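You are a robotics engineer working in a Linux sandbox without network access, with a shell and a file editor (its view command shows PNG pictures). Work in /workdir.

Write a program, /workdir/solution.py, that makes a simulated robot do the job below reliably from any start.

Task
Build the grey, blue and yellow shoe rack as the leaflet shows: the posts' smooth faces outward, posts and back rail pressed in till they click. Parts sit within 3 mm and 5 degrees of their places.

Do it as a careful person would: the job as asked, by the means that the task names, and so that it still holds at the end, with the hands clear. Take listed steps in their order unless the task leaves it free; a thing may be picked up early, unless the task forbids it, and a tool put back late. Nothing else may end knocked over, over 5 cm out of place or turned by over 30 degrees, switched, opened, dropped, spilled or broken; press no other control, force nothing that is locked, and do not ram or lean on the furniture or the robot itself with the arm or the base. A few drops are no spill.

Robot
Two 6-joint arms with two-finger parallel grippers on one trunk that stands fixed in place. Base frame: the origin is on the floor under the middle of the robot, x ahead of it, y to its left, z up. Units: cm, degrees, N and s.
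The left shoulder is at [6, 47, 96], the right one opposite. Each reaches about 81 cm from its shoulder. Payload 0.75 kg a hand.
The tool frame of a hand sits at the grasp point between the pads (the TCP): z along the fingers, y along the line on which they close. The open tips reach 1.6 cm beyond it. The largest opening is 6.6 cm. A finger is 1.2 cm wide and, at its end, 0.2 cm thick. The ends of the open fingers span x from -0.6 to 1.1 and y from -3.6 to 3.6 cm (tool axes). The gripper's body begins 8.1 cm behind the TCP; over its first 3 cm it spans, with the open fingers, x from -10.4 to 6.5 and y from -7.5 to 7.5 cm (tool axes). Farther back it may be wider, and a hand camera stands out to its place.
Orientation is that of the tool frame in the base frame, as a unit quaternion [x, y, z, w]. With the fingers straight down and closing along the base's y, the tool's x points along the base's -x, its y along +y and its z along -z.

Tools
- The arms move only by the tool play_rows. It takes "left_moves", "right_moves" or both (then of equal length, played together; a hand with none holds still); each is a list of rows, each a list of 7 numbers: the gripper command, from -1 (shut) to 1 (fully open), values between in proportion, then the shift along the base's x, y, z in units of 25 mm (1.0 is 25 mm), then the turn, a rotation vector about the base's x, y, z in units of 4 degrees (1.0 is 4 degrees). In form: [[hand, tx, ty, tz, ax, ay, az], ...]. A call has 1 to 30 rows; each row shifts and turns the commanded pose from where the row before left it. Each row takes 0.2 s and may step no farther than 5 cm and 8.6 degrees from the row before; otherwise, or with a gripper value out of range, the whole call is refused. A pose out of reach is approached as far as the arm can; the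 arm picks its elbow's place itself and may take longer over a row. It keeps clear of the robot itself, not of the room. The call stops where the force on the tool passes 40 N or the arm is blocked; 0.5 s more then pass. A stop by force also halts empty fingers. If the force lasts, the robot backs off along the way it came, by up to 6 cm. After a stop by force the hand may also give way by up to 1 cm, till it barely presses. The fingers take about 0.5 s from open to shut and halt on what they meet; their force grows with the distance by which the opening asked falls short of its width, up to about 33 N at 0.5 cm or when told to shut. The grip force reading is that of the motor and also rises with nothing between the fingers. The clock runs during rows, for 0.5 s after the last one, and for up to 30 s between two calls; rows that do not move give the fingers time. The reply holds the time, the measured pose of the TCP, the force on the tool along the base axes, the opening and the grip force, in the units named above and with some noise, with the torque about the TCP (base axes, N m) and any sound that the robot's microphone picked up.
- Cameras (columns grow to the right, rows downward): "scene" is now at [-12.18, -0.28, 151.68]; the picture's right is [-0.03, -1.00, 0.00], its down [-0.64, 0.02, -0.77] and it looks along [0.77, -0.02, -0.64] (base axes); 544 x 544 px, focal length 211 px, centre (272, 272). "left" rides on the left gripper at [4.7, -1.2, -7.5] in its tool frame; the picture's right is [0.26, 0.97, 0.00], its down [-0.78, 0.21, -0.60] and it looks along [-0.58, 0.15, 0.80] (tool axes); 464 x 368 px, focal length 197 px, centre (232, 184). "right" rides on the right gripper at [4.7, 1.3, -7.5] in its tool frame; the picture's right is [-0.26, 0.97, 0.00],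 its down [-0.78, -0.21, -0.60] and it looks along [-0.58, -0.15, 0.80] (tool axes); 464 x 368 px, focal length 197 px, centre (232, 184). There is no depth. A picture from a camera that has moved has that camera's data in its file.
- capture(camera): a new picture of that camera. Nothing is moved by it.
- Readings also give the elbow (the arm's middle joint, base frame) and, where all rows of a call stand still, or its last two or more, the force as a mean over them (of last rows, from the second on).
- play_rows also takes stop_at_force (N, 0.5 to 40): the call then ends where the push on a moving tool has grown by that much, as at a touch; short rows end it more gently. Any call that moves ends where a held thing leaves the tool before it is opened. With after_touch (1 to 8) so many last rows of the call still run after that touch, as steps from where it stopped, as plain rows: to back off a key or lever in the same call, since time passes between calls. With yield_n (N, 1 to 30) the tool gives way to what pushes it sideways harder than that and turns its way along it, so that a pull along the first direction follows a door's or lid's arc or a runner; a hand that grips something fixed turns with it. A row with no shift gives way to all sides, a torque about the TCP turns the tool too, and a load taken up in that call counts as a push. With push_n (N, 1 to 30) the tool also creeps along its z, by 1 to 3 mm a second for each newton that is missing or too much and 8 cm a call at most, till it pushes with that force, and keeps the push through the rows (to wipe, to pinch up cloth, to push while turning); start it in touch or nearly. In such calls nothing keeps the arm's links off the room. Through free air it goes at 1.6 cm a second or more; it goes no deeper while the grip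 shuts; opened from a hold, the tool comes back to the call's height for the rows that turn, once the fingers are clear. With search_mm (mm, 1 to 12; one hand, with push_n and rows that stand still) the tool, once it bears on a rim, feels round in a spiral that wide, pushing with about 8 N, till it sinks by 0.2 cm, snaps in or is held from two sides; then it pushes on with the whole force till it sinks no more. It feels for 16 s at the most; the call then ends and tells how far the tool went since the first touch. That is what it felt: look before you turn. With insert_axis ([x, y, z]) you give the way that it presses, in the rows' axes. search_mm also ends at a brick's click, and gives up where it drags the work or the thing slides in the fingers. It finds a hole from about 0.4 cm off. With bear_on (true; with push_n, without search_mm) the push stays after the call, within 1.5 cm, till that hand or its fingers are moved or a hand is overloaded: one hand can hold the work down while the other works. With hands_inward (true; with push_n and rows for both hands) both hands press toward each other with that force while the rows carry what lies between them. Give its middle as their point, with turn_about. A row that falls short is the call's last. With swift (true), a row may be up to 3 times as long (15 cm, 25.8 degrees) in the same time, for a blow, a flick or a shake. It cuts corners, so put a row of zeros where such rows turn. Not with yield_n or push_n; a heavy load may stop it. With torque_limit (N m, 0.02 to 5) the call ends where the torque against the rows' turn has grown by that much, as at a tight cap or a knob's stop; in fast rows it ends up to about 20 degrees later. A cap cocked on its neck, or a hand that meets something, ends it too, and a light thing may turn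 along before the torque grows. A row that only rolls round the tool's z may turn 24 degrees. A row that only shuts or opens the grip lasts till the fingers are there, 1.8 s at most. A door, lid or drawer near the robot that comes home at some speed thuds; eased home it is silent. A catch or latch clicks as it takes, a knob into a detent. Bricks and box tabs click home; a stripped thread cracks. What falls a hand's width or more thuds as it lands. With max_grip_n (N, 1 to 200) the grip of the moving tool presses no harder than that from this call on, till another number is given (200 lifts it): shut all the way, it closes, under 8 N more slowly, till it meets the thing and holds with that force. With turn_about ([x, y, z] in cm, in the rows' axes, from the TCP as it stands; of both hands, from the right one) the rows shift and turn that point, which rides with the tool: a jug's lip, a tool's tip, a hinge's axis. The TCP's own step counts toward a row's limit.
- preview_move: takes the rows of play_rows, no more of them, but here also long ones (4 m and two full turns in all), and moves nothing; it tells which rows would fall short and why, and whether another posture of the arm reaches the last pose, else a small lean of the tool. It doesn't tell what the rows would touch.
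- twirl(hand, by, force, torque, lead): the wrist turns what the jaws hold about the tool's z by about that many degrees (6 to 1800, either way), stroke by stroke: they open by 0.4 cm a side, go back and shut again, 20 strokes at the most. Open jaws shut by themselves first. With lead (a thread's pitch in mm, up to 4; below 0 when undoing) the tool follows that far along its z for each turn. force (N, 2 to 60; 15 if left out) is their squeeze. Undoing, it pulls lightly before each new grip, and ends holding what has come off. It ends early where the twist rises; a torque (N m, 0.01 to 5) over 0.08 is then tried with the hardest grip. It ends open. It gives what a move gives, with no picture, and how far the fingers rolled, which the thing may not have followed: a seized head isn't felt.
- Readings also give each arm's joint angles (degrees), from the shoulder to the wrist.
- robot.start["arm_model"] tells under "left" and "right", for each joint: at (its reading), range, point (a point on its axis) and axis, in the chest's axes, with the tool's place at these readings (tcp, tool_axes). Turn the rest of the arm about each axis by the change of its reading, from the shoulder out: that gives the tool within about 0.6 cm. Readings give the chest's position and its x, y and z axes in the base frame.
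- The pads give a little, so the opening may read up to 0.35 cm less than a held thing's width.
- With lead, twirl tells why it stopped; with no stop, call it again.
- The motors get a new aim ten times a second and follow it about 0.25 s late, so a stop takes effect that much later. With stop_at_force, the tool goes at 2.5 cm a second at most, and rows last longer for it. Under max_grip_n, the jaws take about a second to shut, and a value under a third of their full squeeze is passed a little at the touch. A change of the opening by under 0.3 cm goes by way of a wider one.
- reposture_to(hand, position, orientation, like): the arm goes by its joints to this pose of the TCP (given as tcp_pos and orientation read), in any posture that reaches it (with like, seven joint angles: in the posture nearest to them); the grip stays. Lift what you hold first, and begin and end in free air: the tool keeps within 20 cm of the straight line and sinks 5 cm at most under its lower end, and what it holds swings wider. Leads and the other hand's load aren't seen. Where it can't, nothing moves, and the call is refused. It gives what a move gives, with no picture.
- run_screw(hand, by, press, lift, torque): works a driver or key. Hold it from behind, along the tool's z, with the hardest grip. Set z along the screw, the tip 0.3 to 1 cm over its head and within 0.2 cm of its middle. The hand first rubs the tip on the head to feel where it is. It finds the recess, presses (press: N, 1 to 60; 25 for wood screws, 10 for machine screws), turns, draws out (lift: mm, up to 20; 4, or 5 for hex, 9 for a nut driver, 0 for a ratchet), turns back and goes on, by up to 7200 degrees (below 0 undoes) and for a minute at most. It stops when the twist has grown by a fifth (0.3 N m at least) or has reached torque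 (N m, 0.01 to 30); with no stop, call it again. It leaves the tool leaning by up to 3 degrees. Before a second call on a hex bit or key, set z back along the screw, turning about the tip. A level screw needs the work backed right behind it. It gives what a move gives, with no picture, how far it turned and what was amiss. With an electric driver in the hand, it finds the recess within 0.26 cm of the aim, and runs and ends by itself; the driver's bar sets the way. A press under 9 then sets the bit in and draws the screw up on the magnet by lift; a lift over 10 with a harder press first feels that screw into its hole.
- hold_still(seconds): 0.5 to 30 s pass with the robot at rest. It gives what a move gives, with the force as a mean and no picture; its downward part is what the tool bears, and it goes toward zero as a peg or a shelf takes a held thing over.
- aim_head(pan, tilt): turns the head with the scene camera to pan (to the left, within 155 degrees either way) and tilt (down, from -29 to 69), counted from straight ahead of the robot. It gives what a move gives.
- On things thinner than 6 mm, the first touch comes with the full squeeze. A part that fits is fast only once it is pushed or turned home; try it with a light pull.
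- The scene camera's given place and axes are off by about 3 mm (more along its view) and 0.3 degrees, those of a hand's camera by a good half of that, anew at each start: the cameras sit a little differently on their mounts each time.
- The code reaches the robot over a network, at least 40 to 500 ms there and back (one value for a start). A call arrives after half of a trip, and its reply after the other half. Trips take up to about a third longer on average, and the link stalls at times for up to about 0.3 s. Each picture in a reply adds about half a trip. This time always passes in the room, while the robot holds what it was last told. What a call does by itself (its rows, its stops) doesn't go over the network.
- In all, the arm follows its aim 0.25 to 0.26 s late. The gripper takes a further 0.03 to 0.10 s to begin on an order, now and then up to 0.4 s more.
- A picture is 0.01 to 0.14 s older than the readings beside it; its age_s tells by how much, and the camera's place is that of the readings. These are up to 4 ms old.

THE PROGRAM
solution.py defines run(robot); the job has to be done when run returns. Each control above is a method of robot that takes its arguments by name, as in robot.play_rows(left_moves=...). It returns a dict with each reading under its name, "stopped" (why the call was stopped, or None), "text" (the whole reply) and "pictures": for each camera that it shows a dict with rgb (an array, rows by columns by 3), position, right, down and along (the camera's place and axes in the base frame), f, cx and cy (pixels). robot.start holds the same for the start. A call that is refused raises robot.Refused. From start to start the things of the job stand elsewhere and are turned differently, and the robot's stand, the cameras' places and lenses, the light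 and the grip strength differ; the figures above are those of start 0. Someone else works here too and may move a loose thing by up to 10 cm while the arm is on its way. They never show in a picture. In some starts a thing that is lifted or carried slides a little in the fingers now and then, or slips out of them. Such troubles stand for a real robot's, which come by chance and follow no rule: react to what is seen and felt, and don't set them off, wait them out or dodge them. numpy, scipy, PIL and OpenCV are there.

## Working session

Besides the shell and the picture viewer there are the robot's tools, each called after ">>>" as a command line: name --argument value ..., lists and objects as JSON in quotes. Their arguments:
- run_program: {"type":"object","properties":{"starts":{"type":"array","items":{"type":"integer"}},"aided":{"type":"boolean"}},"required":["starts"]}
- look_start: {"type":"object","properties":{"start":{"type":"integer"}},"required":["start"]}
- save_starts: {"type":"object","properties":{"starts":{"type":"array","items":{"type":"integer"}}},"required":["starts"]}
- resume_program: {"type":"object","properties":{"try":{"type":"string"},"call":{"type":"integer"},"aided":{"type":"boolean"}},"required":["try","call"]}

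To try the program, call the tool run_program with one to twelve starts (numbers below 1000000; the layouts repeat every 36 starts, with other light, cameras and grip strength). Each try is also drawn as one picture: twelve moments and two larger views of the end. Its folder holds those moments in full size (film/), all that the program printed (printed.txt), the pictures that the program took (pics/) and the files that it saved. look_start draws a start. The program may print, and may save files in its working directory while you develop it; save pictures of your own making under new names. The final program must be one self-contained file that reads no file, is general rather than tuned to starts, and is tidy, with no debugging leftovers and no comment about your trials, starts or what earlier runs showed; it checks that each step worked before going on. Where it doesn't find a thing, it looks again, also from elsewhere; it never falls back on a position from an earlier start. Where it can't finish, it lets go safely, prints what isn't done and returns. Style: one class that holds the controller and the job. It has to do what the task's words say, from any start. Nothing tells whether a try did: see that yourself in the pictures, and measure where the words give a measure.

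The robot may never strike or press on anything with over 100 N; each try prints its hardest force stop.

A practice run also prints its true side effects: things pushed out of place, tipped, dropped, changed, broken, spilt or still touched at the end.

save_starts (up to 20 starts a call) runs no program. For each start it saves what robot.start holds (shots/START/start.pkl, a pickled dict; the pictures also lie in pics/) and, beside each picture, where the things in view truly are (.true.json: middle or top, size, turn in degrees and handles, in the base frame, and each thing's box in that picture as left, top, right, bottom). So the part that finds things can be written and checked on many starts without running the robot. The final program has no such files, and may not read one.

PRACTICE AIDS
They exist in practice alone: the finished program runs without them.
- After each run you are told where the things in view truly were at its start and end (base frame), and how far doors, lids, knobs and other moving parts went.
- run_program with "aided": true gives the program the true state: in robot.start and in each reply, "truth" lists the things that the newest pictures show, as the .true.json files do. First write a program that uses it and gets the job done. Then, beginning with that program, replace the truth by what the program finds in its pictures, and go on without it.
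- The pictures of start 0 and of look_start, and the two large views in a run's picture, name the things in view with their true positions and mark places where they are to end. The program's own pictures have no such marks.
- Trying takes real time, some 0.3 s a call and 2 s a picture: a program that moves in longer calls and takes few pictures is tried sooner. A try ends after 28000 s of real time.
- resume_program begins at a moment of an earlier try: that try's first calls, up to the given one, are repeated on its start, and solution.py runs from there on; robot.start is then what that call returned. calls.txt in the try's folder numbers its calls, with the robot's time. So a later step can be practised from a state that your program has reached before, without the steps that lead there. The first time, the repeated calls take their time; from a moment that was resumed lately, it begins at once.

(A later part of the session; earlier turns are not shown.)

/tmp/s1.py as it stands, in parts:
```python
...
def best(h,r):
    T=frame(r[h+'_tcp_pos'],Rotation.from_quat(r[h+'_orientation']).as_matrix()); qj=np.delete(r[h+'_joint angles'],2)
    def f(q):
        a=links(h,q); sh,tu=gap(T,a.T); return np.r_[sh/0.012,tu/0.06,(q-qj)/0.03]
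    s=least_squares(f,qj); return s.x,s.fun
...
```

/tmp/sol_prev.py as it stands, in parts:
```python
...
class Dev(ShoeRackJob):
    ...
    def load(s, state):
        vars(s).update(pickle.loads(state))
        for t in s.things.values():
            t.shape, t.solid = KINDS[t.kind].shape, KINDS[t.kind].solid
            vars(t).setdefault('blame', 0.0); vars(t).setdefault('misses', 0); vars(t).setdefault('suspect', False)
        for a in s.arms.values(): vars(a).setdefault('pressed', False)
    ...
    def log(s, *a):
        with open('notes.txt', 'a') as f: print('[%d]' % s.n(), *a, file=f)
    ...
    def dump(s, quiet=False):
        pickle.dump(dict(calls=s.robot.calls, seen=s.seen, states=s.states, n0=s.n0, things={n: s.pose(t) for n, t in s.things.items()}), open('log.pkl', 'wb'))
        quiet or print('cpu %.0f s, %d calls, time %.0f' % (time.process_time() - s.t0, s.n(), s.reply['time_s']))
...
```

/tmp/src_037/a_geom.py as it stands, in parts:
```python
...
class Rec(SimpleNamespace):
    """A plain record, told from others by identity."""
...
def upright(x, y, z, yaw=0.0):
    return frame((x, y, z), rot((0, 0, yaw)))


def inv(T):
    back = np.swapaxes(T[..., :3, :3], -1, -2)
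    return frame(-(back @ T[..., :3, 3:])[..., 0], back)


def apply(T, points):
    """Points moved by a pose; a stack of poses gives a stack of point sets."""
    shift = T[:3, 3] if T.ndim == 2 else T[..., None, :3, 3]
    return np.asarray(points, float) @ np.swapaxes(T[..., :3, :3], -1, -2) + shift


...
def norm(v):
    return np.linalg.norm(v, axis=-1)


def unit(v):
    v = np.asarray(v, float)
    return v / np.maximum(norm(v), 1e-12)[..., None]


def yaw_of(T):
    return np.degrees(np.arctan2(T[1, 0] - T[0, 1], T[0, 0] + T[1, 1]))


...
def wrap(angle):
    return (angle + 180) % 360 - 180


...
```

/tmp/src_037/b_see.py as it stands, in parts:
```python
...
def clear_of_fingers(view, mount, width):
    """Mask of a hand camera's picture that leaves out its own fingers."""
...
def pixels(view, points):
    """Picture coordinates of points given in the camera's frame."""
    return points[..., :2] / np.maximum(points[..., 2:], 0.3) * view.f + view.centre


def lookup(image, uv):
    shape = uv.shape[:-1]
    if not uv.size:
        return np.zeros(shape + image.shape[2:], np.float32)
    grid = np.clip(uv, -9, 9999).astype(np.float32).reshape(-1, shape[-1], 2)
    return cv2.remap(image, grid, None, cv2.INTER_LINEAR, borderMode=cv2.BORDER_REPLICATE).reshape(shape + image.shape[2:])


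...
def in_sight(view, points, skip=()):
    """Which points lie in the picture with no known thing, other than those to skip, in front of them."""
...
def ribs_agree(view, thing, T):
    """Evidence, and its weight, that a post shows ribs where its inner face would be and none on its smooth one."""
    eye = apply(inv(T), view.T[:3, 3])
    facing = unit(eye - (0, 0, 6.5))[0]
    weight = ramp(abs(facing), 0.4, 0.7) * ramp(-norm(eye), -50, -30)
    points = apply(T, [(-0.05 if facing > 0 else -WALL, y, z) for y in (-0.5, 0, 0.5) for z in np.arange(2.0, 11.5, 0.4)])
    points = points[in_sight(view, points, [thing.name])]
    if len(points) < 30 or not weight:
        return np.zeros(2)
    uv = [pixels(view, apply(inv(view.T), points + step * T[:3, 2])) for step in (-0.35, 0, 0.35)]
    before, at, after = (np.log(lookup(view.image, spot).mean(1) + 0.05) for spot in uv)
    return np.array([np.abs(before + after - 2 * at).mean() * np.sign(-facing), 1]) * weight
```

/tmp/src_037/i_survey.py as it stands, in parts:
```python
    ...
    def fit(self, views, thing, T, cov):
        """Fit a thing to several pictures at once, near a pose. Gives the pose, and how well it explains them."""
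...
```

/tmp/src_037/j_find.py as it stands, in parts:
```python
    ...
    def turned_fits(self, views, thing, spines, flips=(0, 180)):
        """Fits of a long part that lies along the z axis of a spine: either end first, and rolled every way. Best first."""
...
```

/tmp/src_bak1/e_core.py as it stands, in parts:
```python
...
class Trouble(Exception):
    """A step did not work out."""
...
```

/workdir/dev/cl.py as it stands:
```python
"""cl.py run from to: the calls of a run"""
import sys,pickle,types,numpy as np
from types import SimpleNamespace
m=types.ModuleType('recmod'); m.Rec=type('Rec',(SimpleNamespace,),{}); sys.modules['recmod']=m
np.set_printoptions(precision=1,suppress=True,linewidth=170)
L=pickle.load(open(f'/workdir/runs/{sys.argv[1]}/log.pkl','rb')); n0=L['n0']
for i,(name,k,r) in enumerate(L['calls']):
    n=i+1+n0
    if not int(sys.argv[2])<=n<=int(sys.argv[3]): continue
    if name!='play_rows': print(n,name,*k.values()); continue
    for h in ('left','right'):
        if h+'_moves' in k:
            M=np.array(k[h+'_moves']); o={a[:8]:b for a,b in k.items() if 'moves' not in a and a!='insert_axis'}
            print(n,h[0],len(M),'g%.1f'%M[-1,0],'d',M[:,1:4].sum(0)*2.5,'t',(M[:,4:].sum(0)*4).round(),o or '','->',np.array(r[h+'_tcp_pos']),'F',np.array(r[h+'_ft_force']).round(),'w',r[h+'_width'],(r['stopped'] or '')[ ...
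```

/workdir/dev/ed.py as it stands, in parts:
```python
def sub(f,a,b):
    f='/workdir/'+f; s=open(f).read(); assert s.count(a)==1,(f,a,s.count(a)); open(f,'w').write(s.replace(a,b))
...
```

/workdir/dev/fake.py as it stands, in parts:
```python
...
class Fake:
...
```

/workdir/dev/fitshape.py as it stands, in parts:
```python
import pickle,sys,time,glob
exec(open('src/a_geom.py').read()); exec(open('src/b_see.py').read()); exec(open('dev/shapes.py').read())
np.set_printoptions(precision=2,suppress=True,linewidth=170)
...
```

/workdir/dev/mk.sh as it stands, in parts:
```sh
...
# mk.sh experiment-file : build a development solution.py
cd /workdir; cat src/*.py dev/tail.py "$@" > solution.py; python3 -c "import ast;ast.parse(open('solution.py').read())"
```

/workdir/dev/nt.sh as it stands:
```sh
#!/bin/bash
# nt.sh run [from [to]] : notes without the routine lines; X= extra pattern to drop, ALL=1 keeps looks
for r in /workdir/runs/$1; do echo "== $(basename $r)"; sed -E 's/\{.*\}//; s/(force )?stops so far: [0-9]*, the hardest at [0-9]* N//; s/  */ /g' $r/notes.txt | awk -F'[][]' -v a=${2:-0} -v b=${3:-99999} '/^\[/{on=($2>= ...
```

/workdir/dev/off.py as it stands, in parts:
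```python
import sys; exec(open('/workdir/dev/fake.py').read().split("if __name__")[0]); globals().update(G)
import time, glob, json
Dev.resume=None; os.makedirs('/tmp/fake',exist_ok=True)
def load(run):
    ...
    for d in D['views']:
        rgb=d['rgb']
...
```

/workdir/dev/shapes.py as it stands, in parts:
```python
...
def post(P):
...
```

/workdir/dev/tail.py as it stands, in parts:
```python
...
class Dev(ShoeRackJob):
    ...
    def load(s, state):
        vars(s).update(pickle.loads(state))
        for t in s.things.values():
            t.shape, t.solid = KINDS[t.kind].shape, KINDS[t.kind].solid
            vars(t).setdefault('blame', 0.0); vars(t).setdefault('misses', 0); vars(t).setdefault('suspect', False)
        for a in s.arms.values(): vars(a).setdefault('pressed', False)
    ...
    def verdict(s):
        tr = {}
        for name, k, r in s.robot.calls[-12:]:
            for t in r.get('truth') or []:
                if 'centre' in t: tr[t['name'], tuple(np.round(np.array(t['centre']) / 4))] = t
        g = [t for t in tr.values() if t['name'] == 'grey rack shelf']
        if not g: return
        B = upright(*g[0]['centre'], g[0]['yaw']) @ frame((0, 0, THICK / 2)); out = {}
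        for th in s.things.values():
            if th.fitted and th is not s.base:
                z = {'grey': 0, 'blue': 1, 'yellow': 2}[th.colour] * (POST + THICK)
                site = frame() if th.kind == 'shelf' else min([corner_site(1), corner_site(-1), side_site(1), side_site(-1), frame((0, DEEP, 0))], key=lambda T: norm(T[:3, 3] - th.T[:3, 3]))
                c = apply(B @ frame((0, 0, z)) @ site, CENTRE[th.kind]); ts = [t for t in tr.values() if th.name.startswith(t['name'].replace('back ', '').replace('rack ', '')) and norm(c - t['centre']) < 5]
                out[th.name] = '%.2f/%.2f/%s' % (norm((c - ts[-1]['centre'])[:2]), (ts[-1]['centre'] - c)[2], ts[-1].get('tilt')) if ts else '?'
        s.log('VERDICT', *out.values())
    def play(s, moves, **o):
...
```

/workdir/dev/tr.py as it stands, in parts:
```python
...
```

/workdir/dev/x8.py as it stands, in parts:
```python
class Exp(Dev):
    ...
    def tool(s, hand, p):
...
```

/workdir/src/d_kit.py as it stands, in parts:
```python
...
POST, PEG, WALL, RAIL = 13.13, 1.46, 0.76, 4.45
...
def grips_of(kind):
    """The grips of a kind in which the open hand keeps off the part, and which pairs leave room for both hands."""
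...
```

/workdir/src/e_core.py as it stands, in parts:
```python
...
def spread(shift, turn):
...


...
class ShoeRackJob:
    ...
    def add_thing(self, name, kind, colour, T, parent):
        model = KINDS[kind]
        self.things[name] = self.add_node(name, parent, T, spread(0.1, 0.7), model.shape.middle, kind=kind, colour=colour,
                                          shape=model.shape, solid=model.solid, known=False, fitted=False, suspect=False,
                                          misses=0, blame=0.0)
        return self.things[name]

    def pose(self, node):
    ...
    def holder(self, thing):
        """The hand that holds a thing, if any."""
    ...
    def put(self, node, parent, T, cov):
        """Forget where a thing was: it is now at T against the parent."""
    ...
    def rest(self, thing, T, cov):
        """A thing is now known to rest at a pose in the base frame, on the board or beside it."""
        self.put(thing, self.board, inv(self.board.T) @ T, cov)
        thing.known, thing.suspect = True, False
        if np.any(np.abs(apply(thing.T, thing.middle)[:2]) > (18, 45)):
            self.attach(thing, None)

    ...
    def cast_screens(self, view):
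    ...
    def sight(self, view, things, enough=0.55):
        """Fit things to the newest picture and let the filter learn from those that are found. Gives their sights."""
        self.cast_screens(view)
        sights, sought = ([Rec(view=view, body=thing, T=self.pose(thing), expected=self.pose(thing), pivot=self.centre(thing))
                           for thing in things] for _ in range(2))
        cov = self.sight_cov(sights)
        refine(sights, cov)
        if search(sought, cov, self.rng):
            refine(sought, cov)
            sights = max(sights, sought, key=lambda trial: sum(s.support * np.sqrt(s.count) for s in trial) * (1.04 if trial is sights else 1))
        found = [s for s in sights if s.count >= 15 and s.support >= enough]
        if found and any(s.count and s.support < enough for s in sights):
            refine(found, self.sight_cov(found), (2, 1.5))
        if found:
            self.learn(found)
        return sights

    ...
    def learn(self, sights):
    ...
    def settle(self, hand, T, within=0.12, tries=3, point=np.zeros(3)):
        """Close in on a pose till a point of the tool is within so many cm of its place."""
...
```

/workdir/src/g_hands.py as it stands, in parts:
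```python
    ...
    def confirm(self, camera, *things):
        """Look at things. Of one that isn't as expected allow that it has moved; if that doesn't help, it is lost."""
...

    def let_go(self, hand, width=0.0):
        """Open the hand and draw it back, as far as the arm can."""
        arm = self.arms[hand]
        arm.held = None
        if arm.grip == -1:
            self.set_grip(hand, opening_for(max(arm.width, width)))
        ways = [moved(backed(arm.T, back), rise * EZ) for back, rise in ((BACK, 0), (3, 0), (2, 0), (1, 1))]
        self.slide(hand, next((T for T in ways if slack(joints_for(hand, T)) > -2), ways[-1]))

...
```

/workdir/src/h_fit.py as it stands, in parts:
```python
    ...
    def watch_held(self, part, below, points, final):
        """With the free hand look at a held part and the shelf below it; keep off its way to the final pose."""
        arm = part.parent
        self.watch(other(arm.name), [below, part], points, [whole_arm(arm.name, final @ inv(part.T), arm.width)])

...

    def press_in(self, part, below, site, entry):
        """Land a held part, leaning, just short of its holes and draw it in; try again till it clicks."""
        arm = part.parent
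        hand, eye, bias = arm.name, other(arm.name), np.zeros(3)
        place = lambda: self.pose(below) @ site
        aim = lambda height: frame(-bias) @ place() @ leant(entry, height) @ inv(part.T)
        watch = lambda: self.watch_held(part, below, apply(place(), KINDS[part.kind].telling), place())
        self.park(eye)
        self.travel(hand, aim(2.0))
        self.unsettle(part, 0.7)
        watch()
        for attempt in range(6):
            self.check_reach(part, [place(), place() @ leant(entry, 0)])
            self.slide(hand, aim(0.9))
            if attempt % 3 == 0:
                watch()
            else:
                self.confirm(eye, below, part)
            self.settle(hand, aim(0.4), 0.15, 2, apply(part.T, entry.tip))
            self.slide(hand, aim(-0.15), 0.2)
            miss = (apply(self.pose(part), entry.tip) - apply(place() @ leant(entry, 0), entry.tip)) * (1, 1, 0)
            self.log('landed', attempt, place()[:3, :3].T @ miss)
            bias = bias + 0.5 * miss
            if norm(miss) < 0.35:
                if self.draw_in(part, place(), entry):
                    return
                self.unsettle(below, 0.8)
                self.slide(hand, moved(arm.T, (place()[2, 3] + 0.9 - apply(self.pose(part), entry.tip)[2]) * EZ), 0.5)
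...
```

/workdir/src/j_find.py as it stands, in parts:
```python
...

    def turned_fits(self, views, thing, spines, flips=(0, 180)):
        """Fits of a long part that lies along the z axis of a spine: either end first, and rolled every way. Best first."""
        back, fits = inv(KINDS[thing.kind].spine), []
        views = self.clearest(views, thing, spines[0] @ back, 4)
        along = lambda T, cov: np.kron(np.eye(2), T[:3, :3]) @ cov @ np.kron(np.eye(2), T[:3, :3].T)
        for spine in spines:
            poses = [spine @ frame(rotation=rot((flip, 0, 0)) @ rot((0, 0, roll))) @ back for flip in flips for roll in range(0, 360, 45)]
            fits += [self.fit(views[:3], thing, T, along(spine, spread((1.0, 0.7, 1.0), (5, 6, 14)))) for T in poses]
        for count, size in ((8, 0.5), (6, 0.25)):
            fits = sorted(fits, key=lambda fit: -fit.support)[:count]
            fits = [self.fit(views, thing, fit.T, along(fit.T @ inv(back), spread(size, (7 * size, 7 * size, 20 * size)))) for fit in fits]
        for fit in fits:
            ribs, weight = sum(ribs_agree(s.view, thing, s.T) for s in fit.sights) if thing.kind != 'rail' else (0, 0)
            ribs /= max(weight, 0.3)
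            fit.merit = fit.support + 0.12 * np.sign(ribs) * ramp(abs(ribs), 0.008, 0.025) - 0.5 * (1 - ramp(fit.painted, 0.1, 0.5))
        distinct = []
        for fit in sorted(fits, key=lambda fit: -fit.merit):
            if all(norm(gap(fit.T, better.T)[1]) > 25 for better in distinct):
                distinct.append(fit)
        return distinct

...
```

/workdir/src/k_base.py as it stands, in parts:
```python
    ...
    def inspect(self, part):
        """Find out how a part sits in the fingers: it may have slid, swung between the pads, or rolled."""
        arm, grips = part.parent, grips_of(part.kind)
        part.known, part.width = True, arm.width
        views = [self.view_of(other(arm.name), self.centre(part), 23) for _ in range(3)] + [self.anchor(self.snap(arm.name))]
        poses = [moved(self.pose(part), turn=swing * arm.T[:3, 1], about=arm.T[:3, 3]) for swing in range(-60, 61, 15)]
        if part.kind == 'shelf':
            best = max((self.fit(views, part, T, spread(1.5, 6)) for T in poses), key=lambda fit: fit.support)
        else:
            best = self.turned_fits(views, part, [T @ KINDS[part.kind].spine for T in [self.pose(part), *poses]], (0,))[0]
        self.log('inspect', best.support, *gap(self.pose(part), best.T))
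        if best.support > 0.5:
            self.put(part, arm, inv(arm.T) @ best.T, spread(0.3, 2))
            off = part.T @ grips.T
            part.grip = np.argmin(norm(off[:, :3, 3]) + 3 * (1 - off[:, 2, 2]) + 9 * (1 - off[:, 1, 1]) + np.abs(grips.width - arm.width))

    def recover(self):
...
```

View /tmp/m.png

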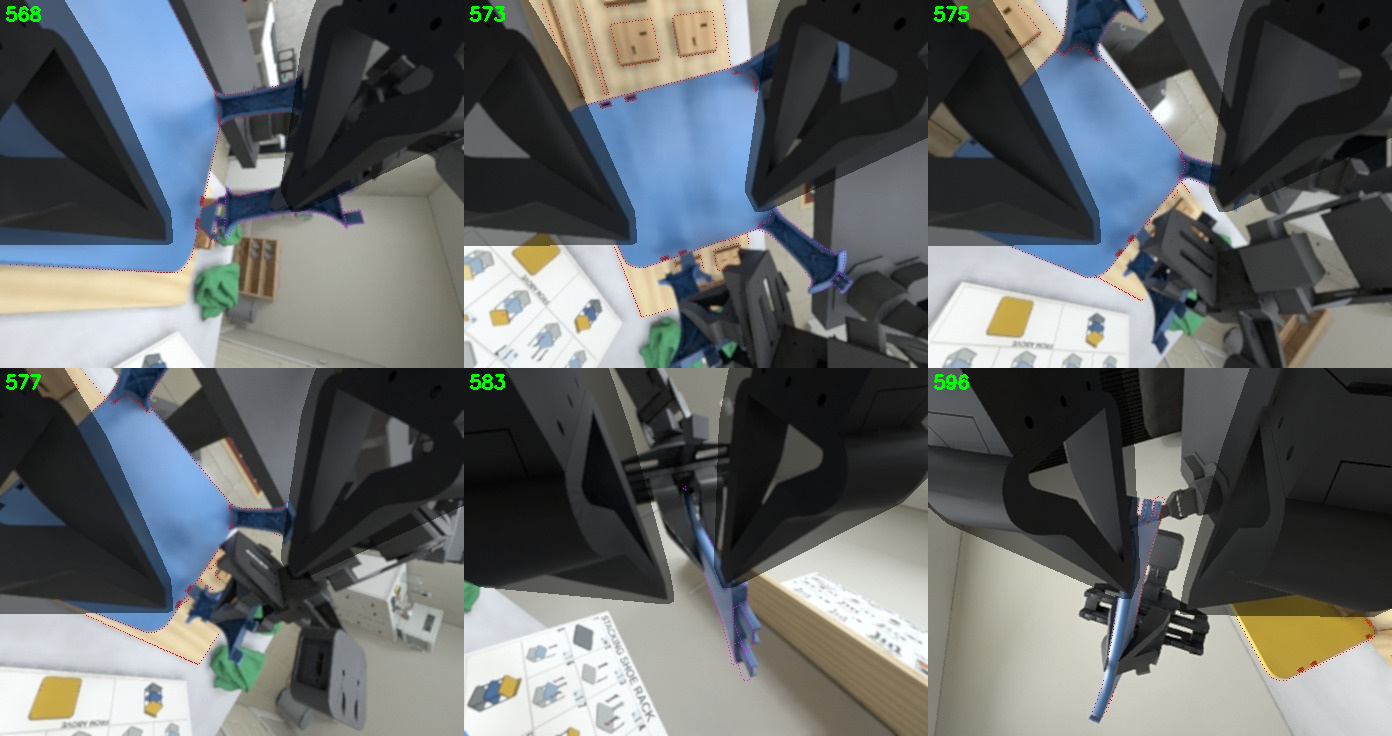

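```bash
cd /workdir; cat > /tmp/rb.py <<'E'
import glob
out=[]
for run in sorted(glob.glob('/workdir/runs/03[678]_*'))[PART::2]:
    L=pickle.load(open(run+'/log.pkl','rb')); j=Dev(Fake(0)); j.pics=False
    for s in L['seen']:
        n=s['n']
        for x in s['sights']:
            if 'side post' not in x['name'] or x['support']<.5 or x['count']<60 or -n not in L['states'] or s['cam']=='scene': continue
            if run.endswith('038_start36') and n>577 and x['name']=='blue side post 2': continue
            eye=apply(inv(x['T']),s['T'][:3,3]); facing=unit(eye-(0,0,6.5))[0]; dist=norm(eye-(0,0,6.5))
            if abs(facing)<.4 or dist>45: continue
            j.load(L['states'][-n][2]); e=j.eyes[s['cam']]; th=j.things[x['name']]
            rgb=cv2.imread(run+'/dbg/%03d.png'%n)[:,:,::-1]
            v=Rec(rgb=rgb,image=np.sqrt(rgb/np.float32(255)),eye=e,**vars(e.lens)); v.free=clear_of_fingers(v,e.T,j.arms[s['cam']].width); j.cast_screens(v); v.T=s['T']
            Y,Z=np.meshgrid(np.arange(-1.2,1.21,.1),np.arange(0.8,12.5,.1)); P=apply(x['T'],np.dstack([np.full_like(Y,-.05 if facing>0 else -WALL),Y,Z]))
            ok=in_sight(v,P.reshape(-1,3),[th.name]).reshape(Y.shape); patch=lookup(v.image,pixels(v,apply(inv(v.T),P)))
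            r=ribs_agree(v,th,x['T'])
            out.append(dict(run=run.split('/')[-1],n=n,name=x['name'],held=j.holder(th),fitted=th.fitted,facing=facing,dist=dist,ok=ok,patch=patch,r=r,support=x['support']))
pickle.dump(out,open('/tmp/rb%d.pkl'%PART,'wb')); print(len(out))
E
(python3 dev/plan.py "PART=0; exec(open('/tmp/rb.py').read())" & python3 dev/plan.py "PART=1; exec(open('/tmp/rb.py').read())"; wait)
cat > /tmp/rb2.py <<'E'
import pickle,numpy as np,cv2
D=pickle.load(open('/tmp/rb0.pkl','rb'))+pickle.load(open('/tmp/rb1.pkl','rb'))
for col in ('grey','blue'):
  for face in (-1,1):
    for lo,hi in ((0,22),(22,32),(32,45)):
        v=np.array([abs(d['r'][0])/d['r'][1] for d in D if d['name'].startswith(col) and np.sign(d['facing'])==face and d['r'][1]>.1 and lo<d['dist']<=hi])
        if len(v): print(col,'inner' if face<0 else 'outer',lo,hi,len(v),np.percentile(v,[0,5,25,50,75,95,100]).round(3))
rng=np.random.default_rng(0); rows=[]
for col in ('grey','blue'):
  for face in (-1,1):
    S=[d for d in D if d['name'].startswith(col) and np.sign(d['facing'])==face and d['ok'].mean()>.6]
    S=sorted([S[i] for i in rng.permutation(len(S))[:26]],key=lambda d:d['dist']); ims=[]
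    for d in S:
        p=d['patch']/np.median(d['patch'][d['ok']].mean(1))*.55; p[~d['ok']]*=.3; im=cv2.resize((255*np.clip(p[::-1,:,::-1],0,1)).astype(np.uint8),None,fx=2,fy=2); im=np.pad(im,((14,2),(2,2),(0,0)))
        cv2.putText(im,'%d %.1f'%(d['dist'],abs(d['facing'])),(0,11),0,.4,(0,255,0)); ims.append(im)
    while len(ims)<26: ims.append(np.zeros_like(ims[0]))
    rows.append(np.hstack(ims))
cv2.imwrite('/tmp/m.png',np.vstack(rows))
E
python3 /tmp/rb2.py
```

```text
689
30.5 s
729
30.8 s
grey inner 0 22 70 [0.03  0.05  0.081 0.093 0.111 0.145 0.154]
grey inner 22 32 81 [0.024 0.034 0.052 0.064 0.079 0.106 0.17 ]
grey inner 32 45 52 [0.026 0.027 0.041 0.057 0.083 0.096 0.134]
grey outer 0 22 111 [0.004 0.004 0.005 0.006 0.006 0.008 0.041]
grey outer 22 32 118 [0.004 0.004 0.005 0.005 0.006 0.008 0.018]
grey outer 32 45 97 [0.003 0.004 0.005 0.005 0.006 0.007 0.02 ]
blue inner 0 22 80 [0.053 0.061 0.082 0.097 0.121 0.148 0.194]
blue inner 22 32 66 [0.033 0.035 0.047 0.061 0.08  0.102 0.155]
blue inner 32 45 149 [0.018 0.026 0.039 0.049 0.068 0.103 0.15 ]
blue outer 0 22 59 [0.004 0.004 0.005 0.006 0.007 0.008 0.012]
blue outer 22 32 81 [0.003 0.004 0.005 0.006 0.007 0.008 0.012]
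blue outer 32 45 124 [0.004 0.004 0.005 0.006 0.008 0.02  0.047]
```

View /tmp/m.png

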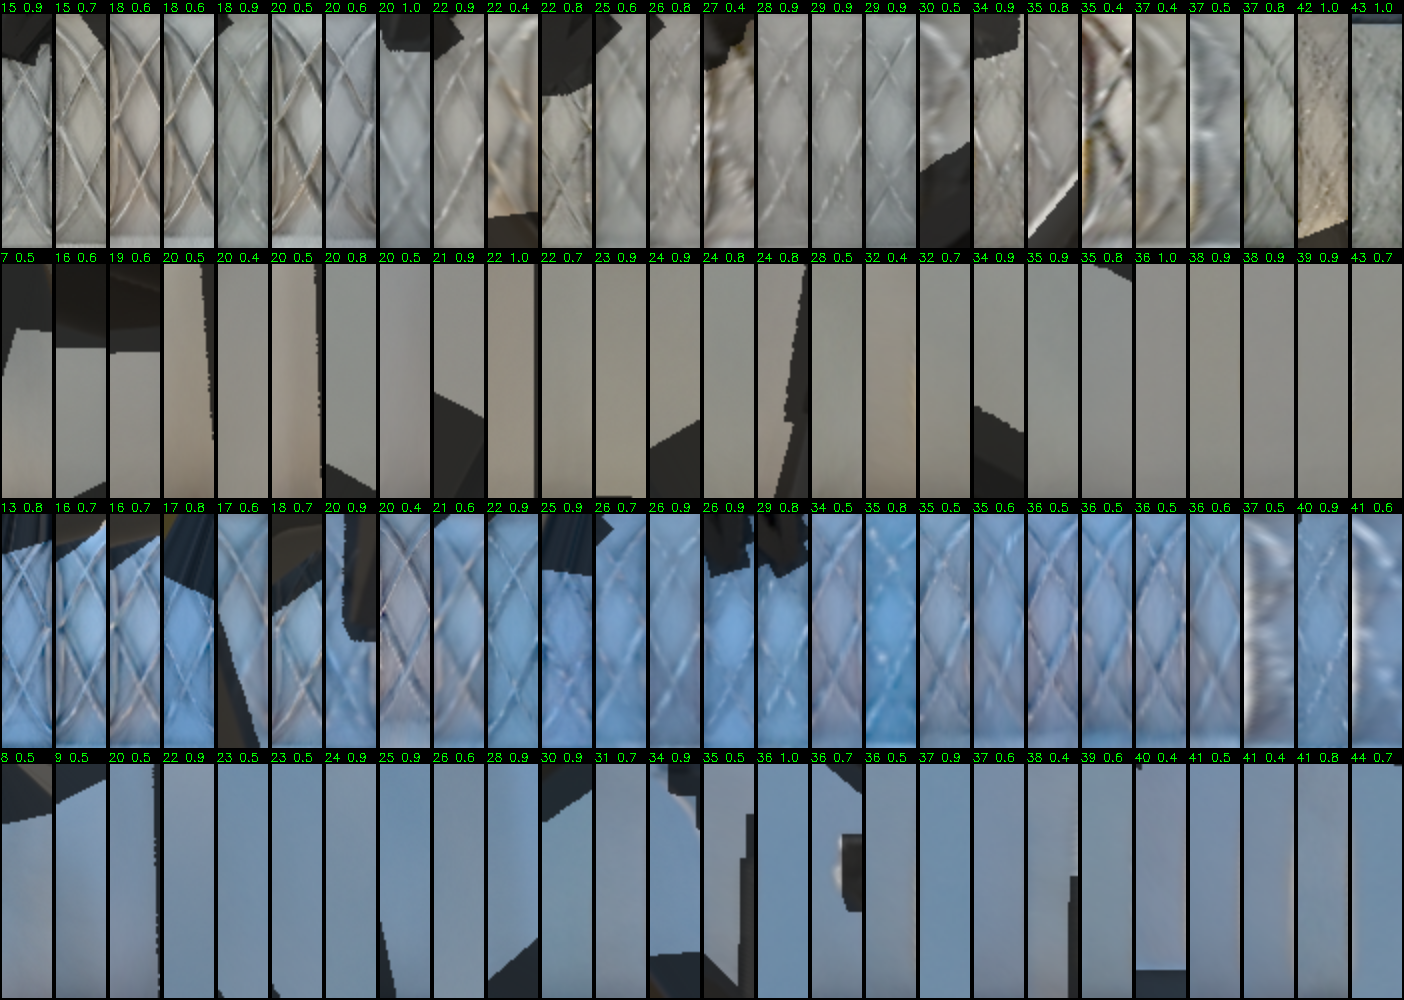

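```bash
cd /workdir; cat > /tmp/rb3.py <<'E'
import pickle,numpy as np,cv2,collections
D=pickle.load(open('/tmp/rb0.pkl','rb'))+pickle.load(open('/tmp/rb1.pkl','rb'))
ramp=lambda v,a,b: np.clip((v-a)/(b-a),0,1)
for d in D:
    L=np.log(d['patch'].mean(2)+.05)[:, [7,12,17]]; ok=d['ok'][:, [7,12,17]]; i=np.arange(12,108,4)
    s=np.abs((L[i-3]+L[i-4]+L[i+3]+L[i+4])/2-2*L[i])[ok[i]]
    d['t']=np.median(s) if len(s)>=30 else np.nan; d['w']=ramp(abs(d['facing']),.4,.7)*ramp(-d['dist'],-50,-30)
for col in ('grey','blue'):
  for face in (-1,1):
    v=np.array([d['t'] for d in D if d['name'].startswith(col) and np.sign(d['facing'])==face and d['t']>0 and d['w']>.1])
    print(col,face,len(v),np.percentile(v,[0,1,5,25,50,75,95,99,100]).round(4))
G=collections.defaultdict(list)
for d in D:
    if d['held'] and d['t']>0: G[d['run'],d['name']].append(d['w']*np.sign(-d['facing'])*np.clip(np.log(d['t']/.011)/.6,-1,1))
v=np.array([sum(x) for x in G.values()]); print(len(v),np.percentile(v,[0,1,5,10,25,50]).round(2), min(min(x) for x in G.values()))
E
python3 /tmp/rb3.py
```

```text
grey -1 207 [0.0162 0.0173 0.0212 0.035  0.0453 0.057  0.0817 0.0935 0.0999]
grey 1 328 [0.0021 0.0028 0.0031 0.0038 0.0043 0.005  0.0061 0.0069 0.0074]
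blue -1 298 [0.0142 0.015  0.019  0.0275 0.0384 0.0547 0.0787 0.1009 0.1362]
blue 1 285 [0.0021 0.0024 0.003  0.0039 0.0047 0.0056 0.0071 0.0094 0.0322]
135 [0.22 0.38 0.63 0.79 1.   1.  ] 0.10469520216016077
```

```bash
cd /workdir; ls runs/038_start36 runs/038_start36/film | head -40; tail -3 runs/038_start36/printed.txt; tail -3 runs/038_start36/calls.txt | cut -c1-300; grep -l "truly" -r runs/038_start36 --include=*.txt --include=*.json | head; cat dev/tw.py
```

```text
runs/038_start36:
calls.txt
dbg
film
film.png
log.pkl
notes.txt
pics
printed.txt
solution.py

runs/038_start36/film:
00_0s.png
01_56s.png
02_139s.png
03_219s.png
04_345s.png
05_489s.png
06_679s.png
07_895s.png
08_1110s.png
09_1379s.png
10_1709s.png
11_2076s.png
The rack is built.
cpu 96 s, 792 calls, time 2076
790 2068.8 s capture
791 2075.7 s play_rows
792 2076.0 s capture
# tw.py RUN : twist of side posts at the click, as reckoned and as true
exec(open('/workdir/dev/plan.py').read().split("if __name__=='__main__':\n    t_=time.time(); exec(sys")[0])
import glob
rows=[]
for run in sorted(glob.glob('/workdir/runs/%s_start*'%sys.argv[1])):
    L=pickle.load(open(run+'/log.pkl','rb')); C=L['calls']
    rd=lambda n,h: frame(C[n-1][2][h+'_tcp_pos'],Rotation.from_quat(C[n-1][2][h+'_orientation']).as_matrix())
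    for n,(name,k,r) in enumerate(C,1):
        if 'snap' not in (r.get('heard') or '') or name!='play_rows': continue
        h=[x for x in SIDES if x+'_moves' in k][0]
        pre=[e for e in L['seen'] if e['n']<n]; part=pre[-1]['arms'][h][3]
        if not part or 'side post' not in part: continue
        below=part.split()[0]+' shelf'; last=lambda nm,E:next((e,s) for e in E for s in e['sights'] if s['name']==nm)
        e,sp=last(part,pre[::-1]); B0=last(below,pre[::-1])[1]['T']; B1=last(below,[x for x in L['seen'] if x['n']>n])[1]['T']
        m=max(i for i in range(1,e['n']) if C[i-1][0]=='play_rows')
        rel=lambda i,B: inv(B)@rd(i,h)@inv(rd(m,h))@sp['T']
        side=int(np.sign(rel(n,B1)[0,3])); ys=[]
        for _,_,rr in C[n+2:n+120]:
            tr=[t for t in rr.get('truth') or [] if 'centre' in t]; g=[t for t in tr if t['name']==part[:4]+' rack shelf' and not t.get('tilt')]
            if g: ys+=[(t['yaw']-g[0]['yaw']+45)%90-45 for t in tr if t['name']==part[:14] and norm(apply(inv(upright(*g[0]['centre'],g[0]['yaw'])),t['centre'])-(12.14*side,-5.5,7.35))<.6]
        w=lambda T: rotvec(inv(side_site(side))@T)
        g=inv(sp['T'])@links(h,e['arms'][h][0]).T; sd=np.sqrt(np.linalg.inv(sp['info']+np.diag([25,25,25,.05,.05,.05]))[5,5])
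        print(run[-7:],n,part[:4],'%+d'%side,h[0],'grip z%4.1f way'%g[2,3],g[:3,2].round(1),'est before %+.1f click %+.1f'%(w(rel(n-1,B0))[2],w(rel(n,B1))[2]),'shelf moved %+.1f'%yaw_of(inv(B0)@B1),'TRUE %+.1f'%np.mean(ys or [9]),'sd %.1f s%.2f'%(sd,sp['support']),'rows',len(k[h+'_moves']))
        rows.append((w(rel(n,B1))[2],np.mean(ys or [np.nan])))
R=np.array(rows); R=R[~np.isnan(R[:,1])]; print('rms',np.sqrt((R**2).mean(0)),'corr',np.corrcoef(R.T)[0,1])
```

```bash
cd /workdir; python3 - <<'E'
exec(open('/workdir/dev/ed.py').read())
sub('src/b_see.py','''    """Evidence, and its weight, that a post shows ribs where its inner face would be and none on its smooth one."""''',
'''    """Weighted evidence (-1 to 1), and its weight, that a post at T shows ribs on its inner face and none on its outer."""''')
sub('src/b_see.py','''    return np.array([np.abs(before + after - 2 * at).mean() * np.sign(-facing), 1]) * weight''',
'''    ribbed = 2 * ramp(np.log(np.median(np.abs(before + after - 2 * at)) + 1e-6), np.log(0.007), np.log(0.02)) - 1
    return np.array([ribbed * np.sign(-facing), 1]) * weight''')
sub('src/j_find.py','''    def turned_fits(self, views, thing, spines, flips=(0, 180)):
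        """Fits of a long part that lies along the z axis of a spine: either end first, and rolled every way. Best first."""''',
'''    def turned_fits(self, views, thing, spines, flips=(0, 180), rolls=range(0, 360, 45)):
        """Fits of a long part that lies along the z axis of a spine, flipped and rolled by these angles. Best first."""''')
sub('src/j_find.py',"for roll in range(0, 360, 45)]","for roll in rolls]")
sub('src/j_find.py','''            ribs /= max(weight, 0.3)
            fit.merit = fit.support + 0.12 * np.sign(ribs) * ramp(abs(ribs), 0.008, 0.025) - 0.5''','''            fit.merit = fit.support + 0.1 * ribs / max(weight, 0.3) - 0.5''')
sub('src/k_base.py','''        part.known, part.width = True, arm.width
''','''        rolls = range(0, 360, 45) if abs(arm.width - part.width) > 0.5 else (-30, 0, 30)
        part.known, part.width = True, arm.width
''')
sub('src/k_base.py',"[self.pose(part), *poses]], (0,))[0]","[self.pose(part), *poses]], (0,), rolls)[0]")
sub('src/k_base.py','''            self.put(part, arm, inv(arm.T) @ best.T, spread(0.3, 2))
            off = part.T @ grips.T
            part.grip = np.argmin(norm(off[:, :3, 3]) + 3 * (1 - off[:, 2, 2]) + 9 * (1 - off[:, 1, 1]) + np.abs(grips.width - arm.width))
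''','''            self.hold_at(part, inv(arm.T) @ best.T)
''')
sub('src/k_base.py',"arm, grips = part.parent, grips_of(part.kind)\n","arm = part.parent\n")
sub('src/g_hands.py','''    def let_go(self, hand, width=0.0):''','''    def hold_at(self, part, T):
        """A held part has turned out to sit at T against the tool."""
        arm, grips = part.parent, grips_of(part.kind)
        self.put(part, arm, T, spread(0.3, 2))
        off = T @ grips.T
        askew = 3 * (1 - off[:, 2, 2]) + 9 * (1 - off[:, 1, 1])
        part.grip, part.face = np.argmin(norm(off[:, :3, 3]) + askew + np.abs(grips.width - arm.width)), 0.0

    def let_go(self, hand, width=0.0):''')
sub('src/e_core.py',"misses=0, blame=0.0)","misses=0, blame=0.0, face=0.0)")
sub('src/e_core.py',"thing.known, thing.suspect = True, False","thing.known, thing.suspect, thing.face = True, False, 0.0")
sub('src/e_core.py','''        if found:
            self.learn(found)
''','''        for s in found:
            if s.body.kind == 'side post':
                s.body.face = np.clip(s.body.face + ribs_agree(view, s.body, s.T)[0], -1.2, 1.2)
        if found:
            self.learn(found)
''')
sub('src/h_fit.py','''    def press_in(self, part, below, site, entry):''','''    def check_face(self, post):
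        """A side post's outline is the same both ways round; make sure that its ribs aren't on the face to go outward."""
        if post.face < -0.3:
            self.hold_at(post, post.T @ upright(-WALL, 0, 0, 180))
            raise Trouble(f'the {post.name} is the wrong way round')

    def press_in(self, part, below, site, entry):''')
sub('src/h_fit.py','''                self.confirm(eye, below, part)
            self.settle(''','''                self.confirm(eye, below, part)
            self.check_face(part)
            self.settle(''')
sub('dev/tail.py',"vars(t).setdefault('suspect', False)","vars(t).setdefault('suspect', False); vars(t).setdefault('face', 0.0)")
sub('dev/tail.py',"""out[th.name] = '%.2f/%.2f/%s' % (norm((c - ts[-1]['centre'])[:2]), (ts[-1]['centre'] - c)[2], ts[-1].get('tilt')) if ts else '?'
        s.log('VERDICT', *out.values())""","""out[th.name] = (norm(c - ts[-1]['centre']), ts[-1].get('tilt'), abs(wrap(ts[-1]['yaw'] - g[0]['yaw'] - yaw_of(site) + 45 * ('corner' in th.name)))) if ts else (9, 9, 9)
        worst = np.max(list(out.values()), 0); s.log('VERDICT', len(out), worst, 'OK' if len(out) == 11 and np.all(worst < (0.4, 3, 4.5)) else 'BAD %s' % out)""")
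E
dev/mk.sh dev/x12.py
sed -e "s/'side post' not in x\['name'\]/'post' not in x['name']/" -e "s/ok=ok,patch=patch,//" /tmp/rb.py > /tmp/rb4.py
(python3 dev/plan.py "PART=0; exec(open('/tmp/rb4.py').read())" & python3 dev/plan.py "PART=1; exec(open('/tmp/rb4.py').read())"; wait)
python3 - <<'E'
import pickle,numpy as np,collections
D=pickle.load(open('/tmp/rb0.pkl','rb'))+pickle.load(open('/tmp/rb1.pkl','rb'))
for kind in ('side','corner'):
 for col in ('grey','blue'):
  for face in (-1,1):
    v=np.array([d['r'][0]/d['r'][1] for d in D if d['name'].startswith(col+' '+kind) and np.sign(d['facing'])==face and d['r'][1]>.1])
    print(kind,col,face,len(v),np.percentile(v,[0,1,5,25,50]).round(2))
print([(d['run'],d['n'],d['name'],d['r'].round(2)) for d in D if d['r'][0]<-.1 and 'side' in d['name']])
E
```

```text
1425
53.6 s
1418
54.3 s
side grey -1 203 [0.66 0.75 1.   1.   1.  ]
side grey 1 326 [0.69 0.98 1.   1.   1.  ]
side blue -1 295 [0.32 0.46 0.99 1.   1.  ]
side blue 1 264 [-0.3   0.48  0.92  1.    1.  ]
corner grey -1 323 [0.05 0.47 1.   1.   1.  ]
corner grey 1 222 [-1.   -0.14  0.63  1.    1.  ]
corner blue -1 463 [-0.12  0.53  1.    1.    1.  ]
corner blue 1 224 [-1.   -0.35  0.07  1.    1.  ]
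[]
```

```bash
cd /workdir; python3 dev/cl.py 036_start12 244 254 | cut -c1-190; python3 dev/tr.py 036_start12 "blue rack shelf" 0.5 240 275 | cut -c1-600; echo; python3 dev/cl.py 036_start12 380 387| cut -c1-190;  python3 dev/tr.py 036_start12 "blue corner post" 0.5 378 400| cut -c1-600; echo; python3 dev/cl.py 038_start31 46 54| cut -c1-190; W=170 dev/nt.sh 038_start31 40 70; python3 dev/cl.py 030_start5 682 688| cut -c1-190
```

```text
244 capture left
245 r 19 g-0.1 d [-20.9 -28.2  24.6] t [-4. 39. -8.]  -> [ 26.  -39.9 116.7] F [ 1.  2. -0.] w 2.89  
246 l 2 g0.2 d [0. 0. 0.] t [0. 0. 0.]  -> [ 28.4 -11.6  91.9] F [-1. 14.  1.] w 3.95  
247 l 28 g0.2 d [14.1 51.8 11.8] t [-51.  46.  84.]  -> [ 42.9  40.  104.5] F [ 6. -1.  2.] w 3.95  
248 capture left
249 l 3 g0.2 d [-0.2  0.2 -0.2] t [-1. -2. -1.]  -> [ 42.7  40.1 104. ] F [ 8. -2.  2.] w 3.95  
250 l 3 g0.2 d [ 0.3 -0.1 -1.2] t [ 1.  2. -1.]  -> [ 42.9  40.2 103.3] F [ 1. -1.  3.] w 3.95  
251 l 5 g0.2 d [-0.2 -0.1 -3.9] t [-0.  0.  0.] {'stop_at_': 15} -> [42.7 40.2 99.6] F [-0. -1.  3.] w 3.95  
252 l 2 g-1.0 d [0. 0. 0.] t [0. 0. 0.]  -> [42.7 40.2 99.5] F [-1. -0.  3.] w 1.65  
253 l 9 g-1.0 d [ 0.  -0.   7.7] t [-0. -2. -0.]  -> [ 42.8  40.1 105.9] F [2. 0. 2.] w 0.0 stopped in row 9 (left hand): the held thing left the tool;  
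254 l 9 g-1.0 d [-17.   -0.7   9.4] t [-0.  1. -3.]  -> [ 26.1  39.6 115.5] F [ 5. -1.  4.] w 0.0  
036_start12 240:[41.2, 40.2, 88.0] y2 t90; 268:[41.3, 40.4, 94.6] y2 t90; 270:[40.6, 5.3, 103.6] y13 t168; 271:[41.3, 6.1, 99.7] y18 t173

380 r 4 g0.8 d [0.1 0.5 0.3] t [ 1. -5.  2.]  -> [ 43.9 -30.1  82. ] F [ 8.  4. -3.] w 5.84  
381 r 5 g0.8 d [ 1.  -0.6 -4.6] t [-0.  1. -0.] {'stop_at_': 15} -> [ 44.5 -30.2  77.9] F [-6. -2.  2.] w 5.84  
382 r 3 g0.8 d [ 0.  -0.2  0.1] t [-0.  0. -0.]  -> [ 44.6 -30.5  78. ] F [-6. -2.  2.] w 5.84  
383 r 2 g-1.0 d [0. 0. 0.] t [0. 0. 0.]  -> [ 44.7 -30.5  78. ] F [-3. -0.  2.] w 3.68  
384 r 6 g-1.0 d [0.2 0.2 4.3] t [ 1. -1.  0.]  -> [ 44.4 -30.7  81.5] F [ 0. -0. -4.] w 3.68  
385 capture right
386 r 30 g-1.0 d [ 2.3 34.4 22.5] t [ 69. -18.  61.]  -> [ 45.5 -23.1 100. ] F [-3. -3. -0.] w 0.0 stopped in row 11 (right hand): the held thing left the tool thud
387 r 14 g-1.0 d [-20.1 -17.1  16.7] t [ 13.  -1. -75.]  -> [ 25.9 -40.1 117. ] F [4. 2. 4.] w 0.0  
036_start12 378:[34.5, -10.4, 97.9] y-176 t0; 378:[45.0, -29.9, 78.5] y-27 t90; 384:[44.8, -30.0, 82.0] y-27 t90; 386:[39.8, -23.9, 78.5] y18 t90

46 r 5 g0.8 d [ 0.5 -2.3 -3.7] t [ 0.  0. -0.] {'stop_at_': 15} -> [ 35.  -24.6  77.3] F [1. 2. 2.] w 5.8  
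47 r 3 g0.8 d [-0.  -0.2  0. ] t [-1.  1.  0.]  -> [ 35.  -24.7  77.3] F [2. 3. 3.] w 5.8  
48 r 2 g-1.0 d [0. 0. 0.] t [0. 0. 0.]  -> [ 35.1 -24.9  77.3] F [-0.  0.  2.] w 3.58  
49 r 6 g-1.0 d [0.4 0.5 4.4] t [ 1. -1. -0.]  -> [ 35.1 -25.   80.8] F [ 1.  2. -5.] w 3.58  
50 capture right
51 r 30 g-1.0 d [  8.6 -52.8  40.4] t [ 124.  -33. -111.]  -> [ 44.6 -77.9 120.6] F [ 4. -7. -0.] w 3.58  
52 r 30 g-1.0 d [ -0.5  -3.7 -31.4] t [128.  99.  -7.]  -> [ 43.5 -81.1  89.6] F [ 3. -6. -3.] w 3.5  
53 r 10 g-1.0 d [ -5.4   4.1 -10.7] t [ 18.  41. -29.]  -> [ 42.8 -79.8  87.2] F [-2.  4. -0.] w 0.0 stopped in row 3 (right hand): the held thing left the tool; thud
54 r 23 g-1.0 d [-16.6  39.2  28.5] t [-58.  -1. 108.]  -> [ 26.8 -41.5 116.8] F [4. 1. 4.] w 0.0  
== 038_start31
[40] found grey corner post 2 [ -1.84 -38.48 9.81] 0.87/0.92/0.4 0.78/0.66/0.6 0.64/0.52/0.6
[40] ERR grey corner post 2 0.1 tilt 9/9 yaw -61/-106
[40] ERR blue corner post 1 0.1 tilt 90/90 yaw 130/40
[40] ERR blue corner post 2 0.1 tilt 91/90 yaw -50/-140
[40] ERR yellow rail 0.3 tilt 1/0 yaw 91/91
[40] MARK base
[40] MARK aside blue corner post 1
[43] take right blue corner post 1 [-0.8 0. 6. ] [ 0.9 0. -0.5] 3.6 at [ 34. -25. 77.] [ 0.2 -0.5 -0.8]
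[48] width 3.58
[53] TROUBLE the blue corner post 1 has slipped out of the fingers
[53] MARK recover
[55] nothing blue corner post 1
[62] found blue corner post 1 [ 14.22 -60.01 1.68] 0.90/0.90/0.9 0.62/0.62/0.7
[62] MARK base
[62] MARK mount grey corner post 1
[69] take right grey corner post 1 [-0.4 0. 12.5] [ 0. 0. -1.] 0.8 at [ 34. -31. 89.] [-0. -0. -1.]
682 r 3 g-0.1 d [ 0.  -0.1 -0.3] t [-1. -0.  0.]  -> [ 47.  -10.5 114. ] F [-7. -1.  0.] w 3.0  
683 r 2 g-1.0 d [0. 0. 0.] t [0. 0. 0.]  -> [ 47.1 -10.5 114.1] F [-3. -0.  3.] w 0.64  
684 l 2 g-0.1 d [0. 0. 0.] t [0. 0. 0.]  -> [ 42.7  -7.5 113.4] F [ 0. -1.  0.] w 2.94  
685 l 6 g-0.1 d [ 0.   4.5 -0.1] t [ 1.  0. -0.]  -> [ 42.1  -3.4 113.7] F [ 8. -8.  1.] w 2.94  
686 l 22 g-0.1 d [-15.9  43.3   1.8] t [ 84. -29.  17.]  -> [ 26.2  40.2 117.5] F [ 4. -2.  6.] w 2.94  
687 r 29 g-1.0 d [  3.9   0.9 -11.1] t [-77. -66. -25.]  -> [ 43.3  -3.5 118.3] F [ 2.  4. -0.] w 0.0 stopped in row 23 (right hand): the held thing left the tool thud
688 r 16 g-1.0 d [-17.9 -37.   -1.3] t [  4.  58. -29.]  -> [ 25.4 -40.9 119.3] F [3. 2. 4.] w 0.0  
```

```bash
cd /workdir; cp -r src /tmp/src_038; cat > dev/wrap.py <<'E'
"""Break code lines over 120 columns at the best place inside brackets."""
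import glob, tokenize, io, ast
W=120
def once(src, skip):
    lines=src.split('\n'); stack=[]; cands={}
    toks=[t for t in tokenize.generate_tokens(io.StringIO(src).readline)]
    for a,b in zip(toks,toks[1:]):
        if a.type==tokenize.OP and a.string in '([{': stack.append(a)
        if a.type==tokenize.OP and a.string in ')]}': stack.pop()
        if stack and a.end[0]==b.start[0] and b.start[1]>a.end[1] and b.type!=tokenize.COMMENT:
            p={'for':-3,'if':2,'else':2,'and':1,'or':0,'+':3,'-':3}.get(b.string, 0 if a.string==',' else None)
            if a.string==',' and b.string=='-': p=0
            if p is not None: cands.setdefault(a.end[0],[]).append((a.end[1],b.start[1],stack[-1],len(stack),p))
    for n,l in enumerate(lines,1):
        if len(l)>W and l not in skip:
            opts=[]
            for e,s,br,depth,p in cands.get(n,[]):
                ind=br.end[1]
                if e<=W and ind+len(l)-s<=W and l[s:].count('(')+l[s:].count('[')<=l[s:].count(')')+l[s:].count(']'):
                    opts.append((depth*8+p*1.5+max(ind-50,0)/8+(W-e)/25+(6 if len(l)-s<10 else 0),e,s,ind))
            if not opts: skip.add(l); continue
            _,e,s,ind=min(opts); lines[n-1:n]=[l[:e],' '*ind+l[s:]]
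            return '\n'.join(lines)
    return None
for f in sorted(glob.glob('/workdir/src/*.py')):
    src=open(f).read(); head='class X:\n' if src.lstrip('\n').startswith('    ') else ''
    src=head+src; old=ast.dump(ast.parse(src)); skip=set()
    while (new:=once(src,skip)): src=new
    assert ast.dump(ast.parse(src))==old
    open(f,'w').write(src[len(head):])
    for l in src.split('\n'):
        if len(l)>W and 'self.log' not in l: print(f[-12:],l)
E
python3 - <<'E'
import re
s=open('/workdir/dev/wrap.py').read().replace("if len(l)>W and l not in skip:","if len(l)>W and l not in skip and 'self.log' not in l:"); open('/workdir/dev/wrap.py','w').write(s)
E
python3 dev/wrap.py
```

```text
src/b_see.py     """Weighted evidence (-1 to 1), and its weight, that a post at T shows ribs on its inner face and none on its outer."""
src/c_arm.py     Two trees grow toward each other; the clearance asked for is less near tight ends, and shrinks if they fail to meet."""
src/d_kit.py     """Grips from rows (point, way of the fingers, closing line, width, cost to hold, cost to press in), each both ways up."""
src/d_kit.py     """Tool poses for taking a resting part. It may be met at a slant round its long axis, since it rolls straight as the
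rc/e_core.py         """Take a new tool pose as read. Its joints are off by fixed zero errors and by play that changes as they move."""
rc/f_plan.py         """The cheapest chain of grips, from hand to hand, that brings a part to one of the goals (each a list of poses)."""
c/g_hands.py         """Bring an open hand before its grip on a part and look. Tells whether the part is still as the step took it to be."""
src/h_fit.py         # If it doesn't click where the hand has got to, the part has swung in the fingers, and the hand goes back over the holes.
src/h_fit.py         """A side post's outline is the same both ways round; make sure that its ribs aren't on the face to go outward."""
src/h_fit.py         """With empty hands, look again at loose parts that may have been moved, and take off the rack any that lie on it."""
src/h_fit.py         """Rest a shelf on the posts' tabs and circle it about till it drops over them. Where it stays up, it goes first next time."""
src/h_fit.py         aim = lambda x, y, z, share=1: place(x, y, z + 0.2 * share * norm(lean)) @ frame(rotation=rot(share * lean)) @ inv(shelf.T)
rc/k_base.py         """The loose parts that the grey shelf would meet on its course, or that the rack would later make hard to get at."""
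rc/k_base.py                 if self.holder(thing) or slabs and room(joined(slabs)) < 1.2 or thing.colour != 'grey' and room(carried(poses[-1], self.base.solid)) < 5:
rc/k_base.py         """Random ways to hold the shut hand, tips down, with the lowest point at the origin; and the hand's spheres in each."""
rc/k_base.py         """Press the shut fingertips on one of some points on top of a resting thing, and draw it along by the first shift that can be made."""
rc/k_base.py         """For each hand, tool poses by which the shut fingertips come to bear on opposite edges of the grey shelf, go with it
rc/k_base.py         """Turn the grey shelf between the fingertips of both hands, to the first of the poses that they can get it to."""
```

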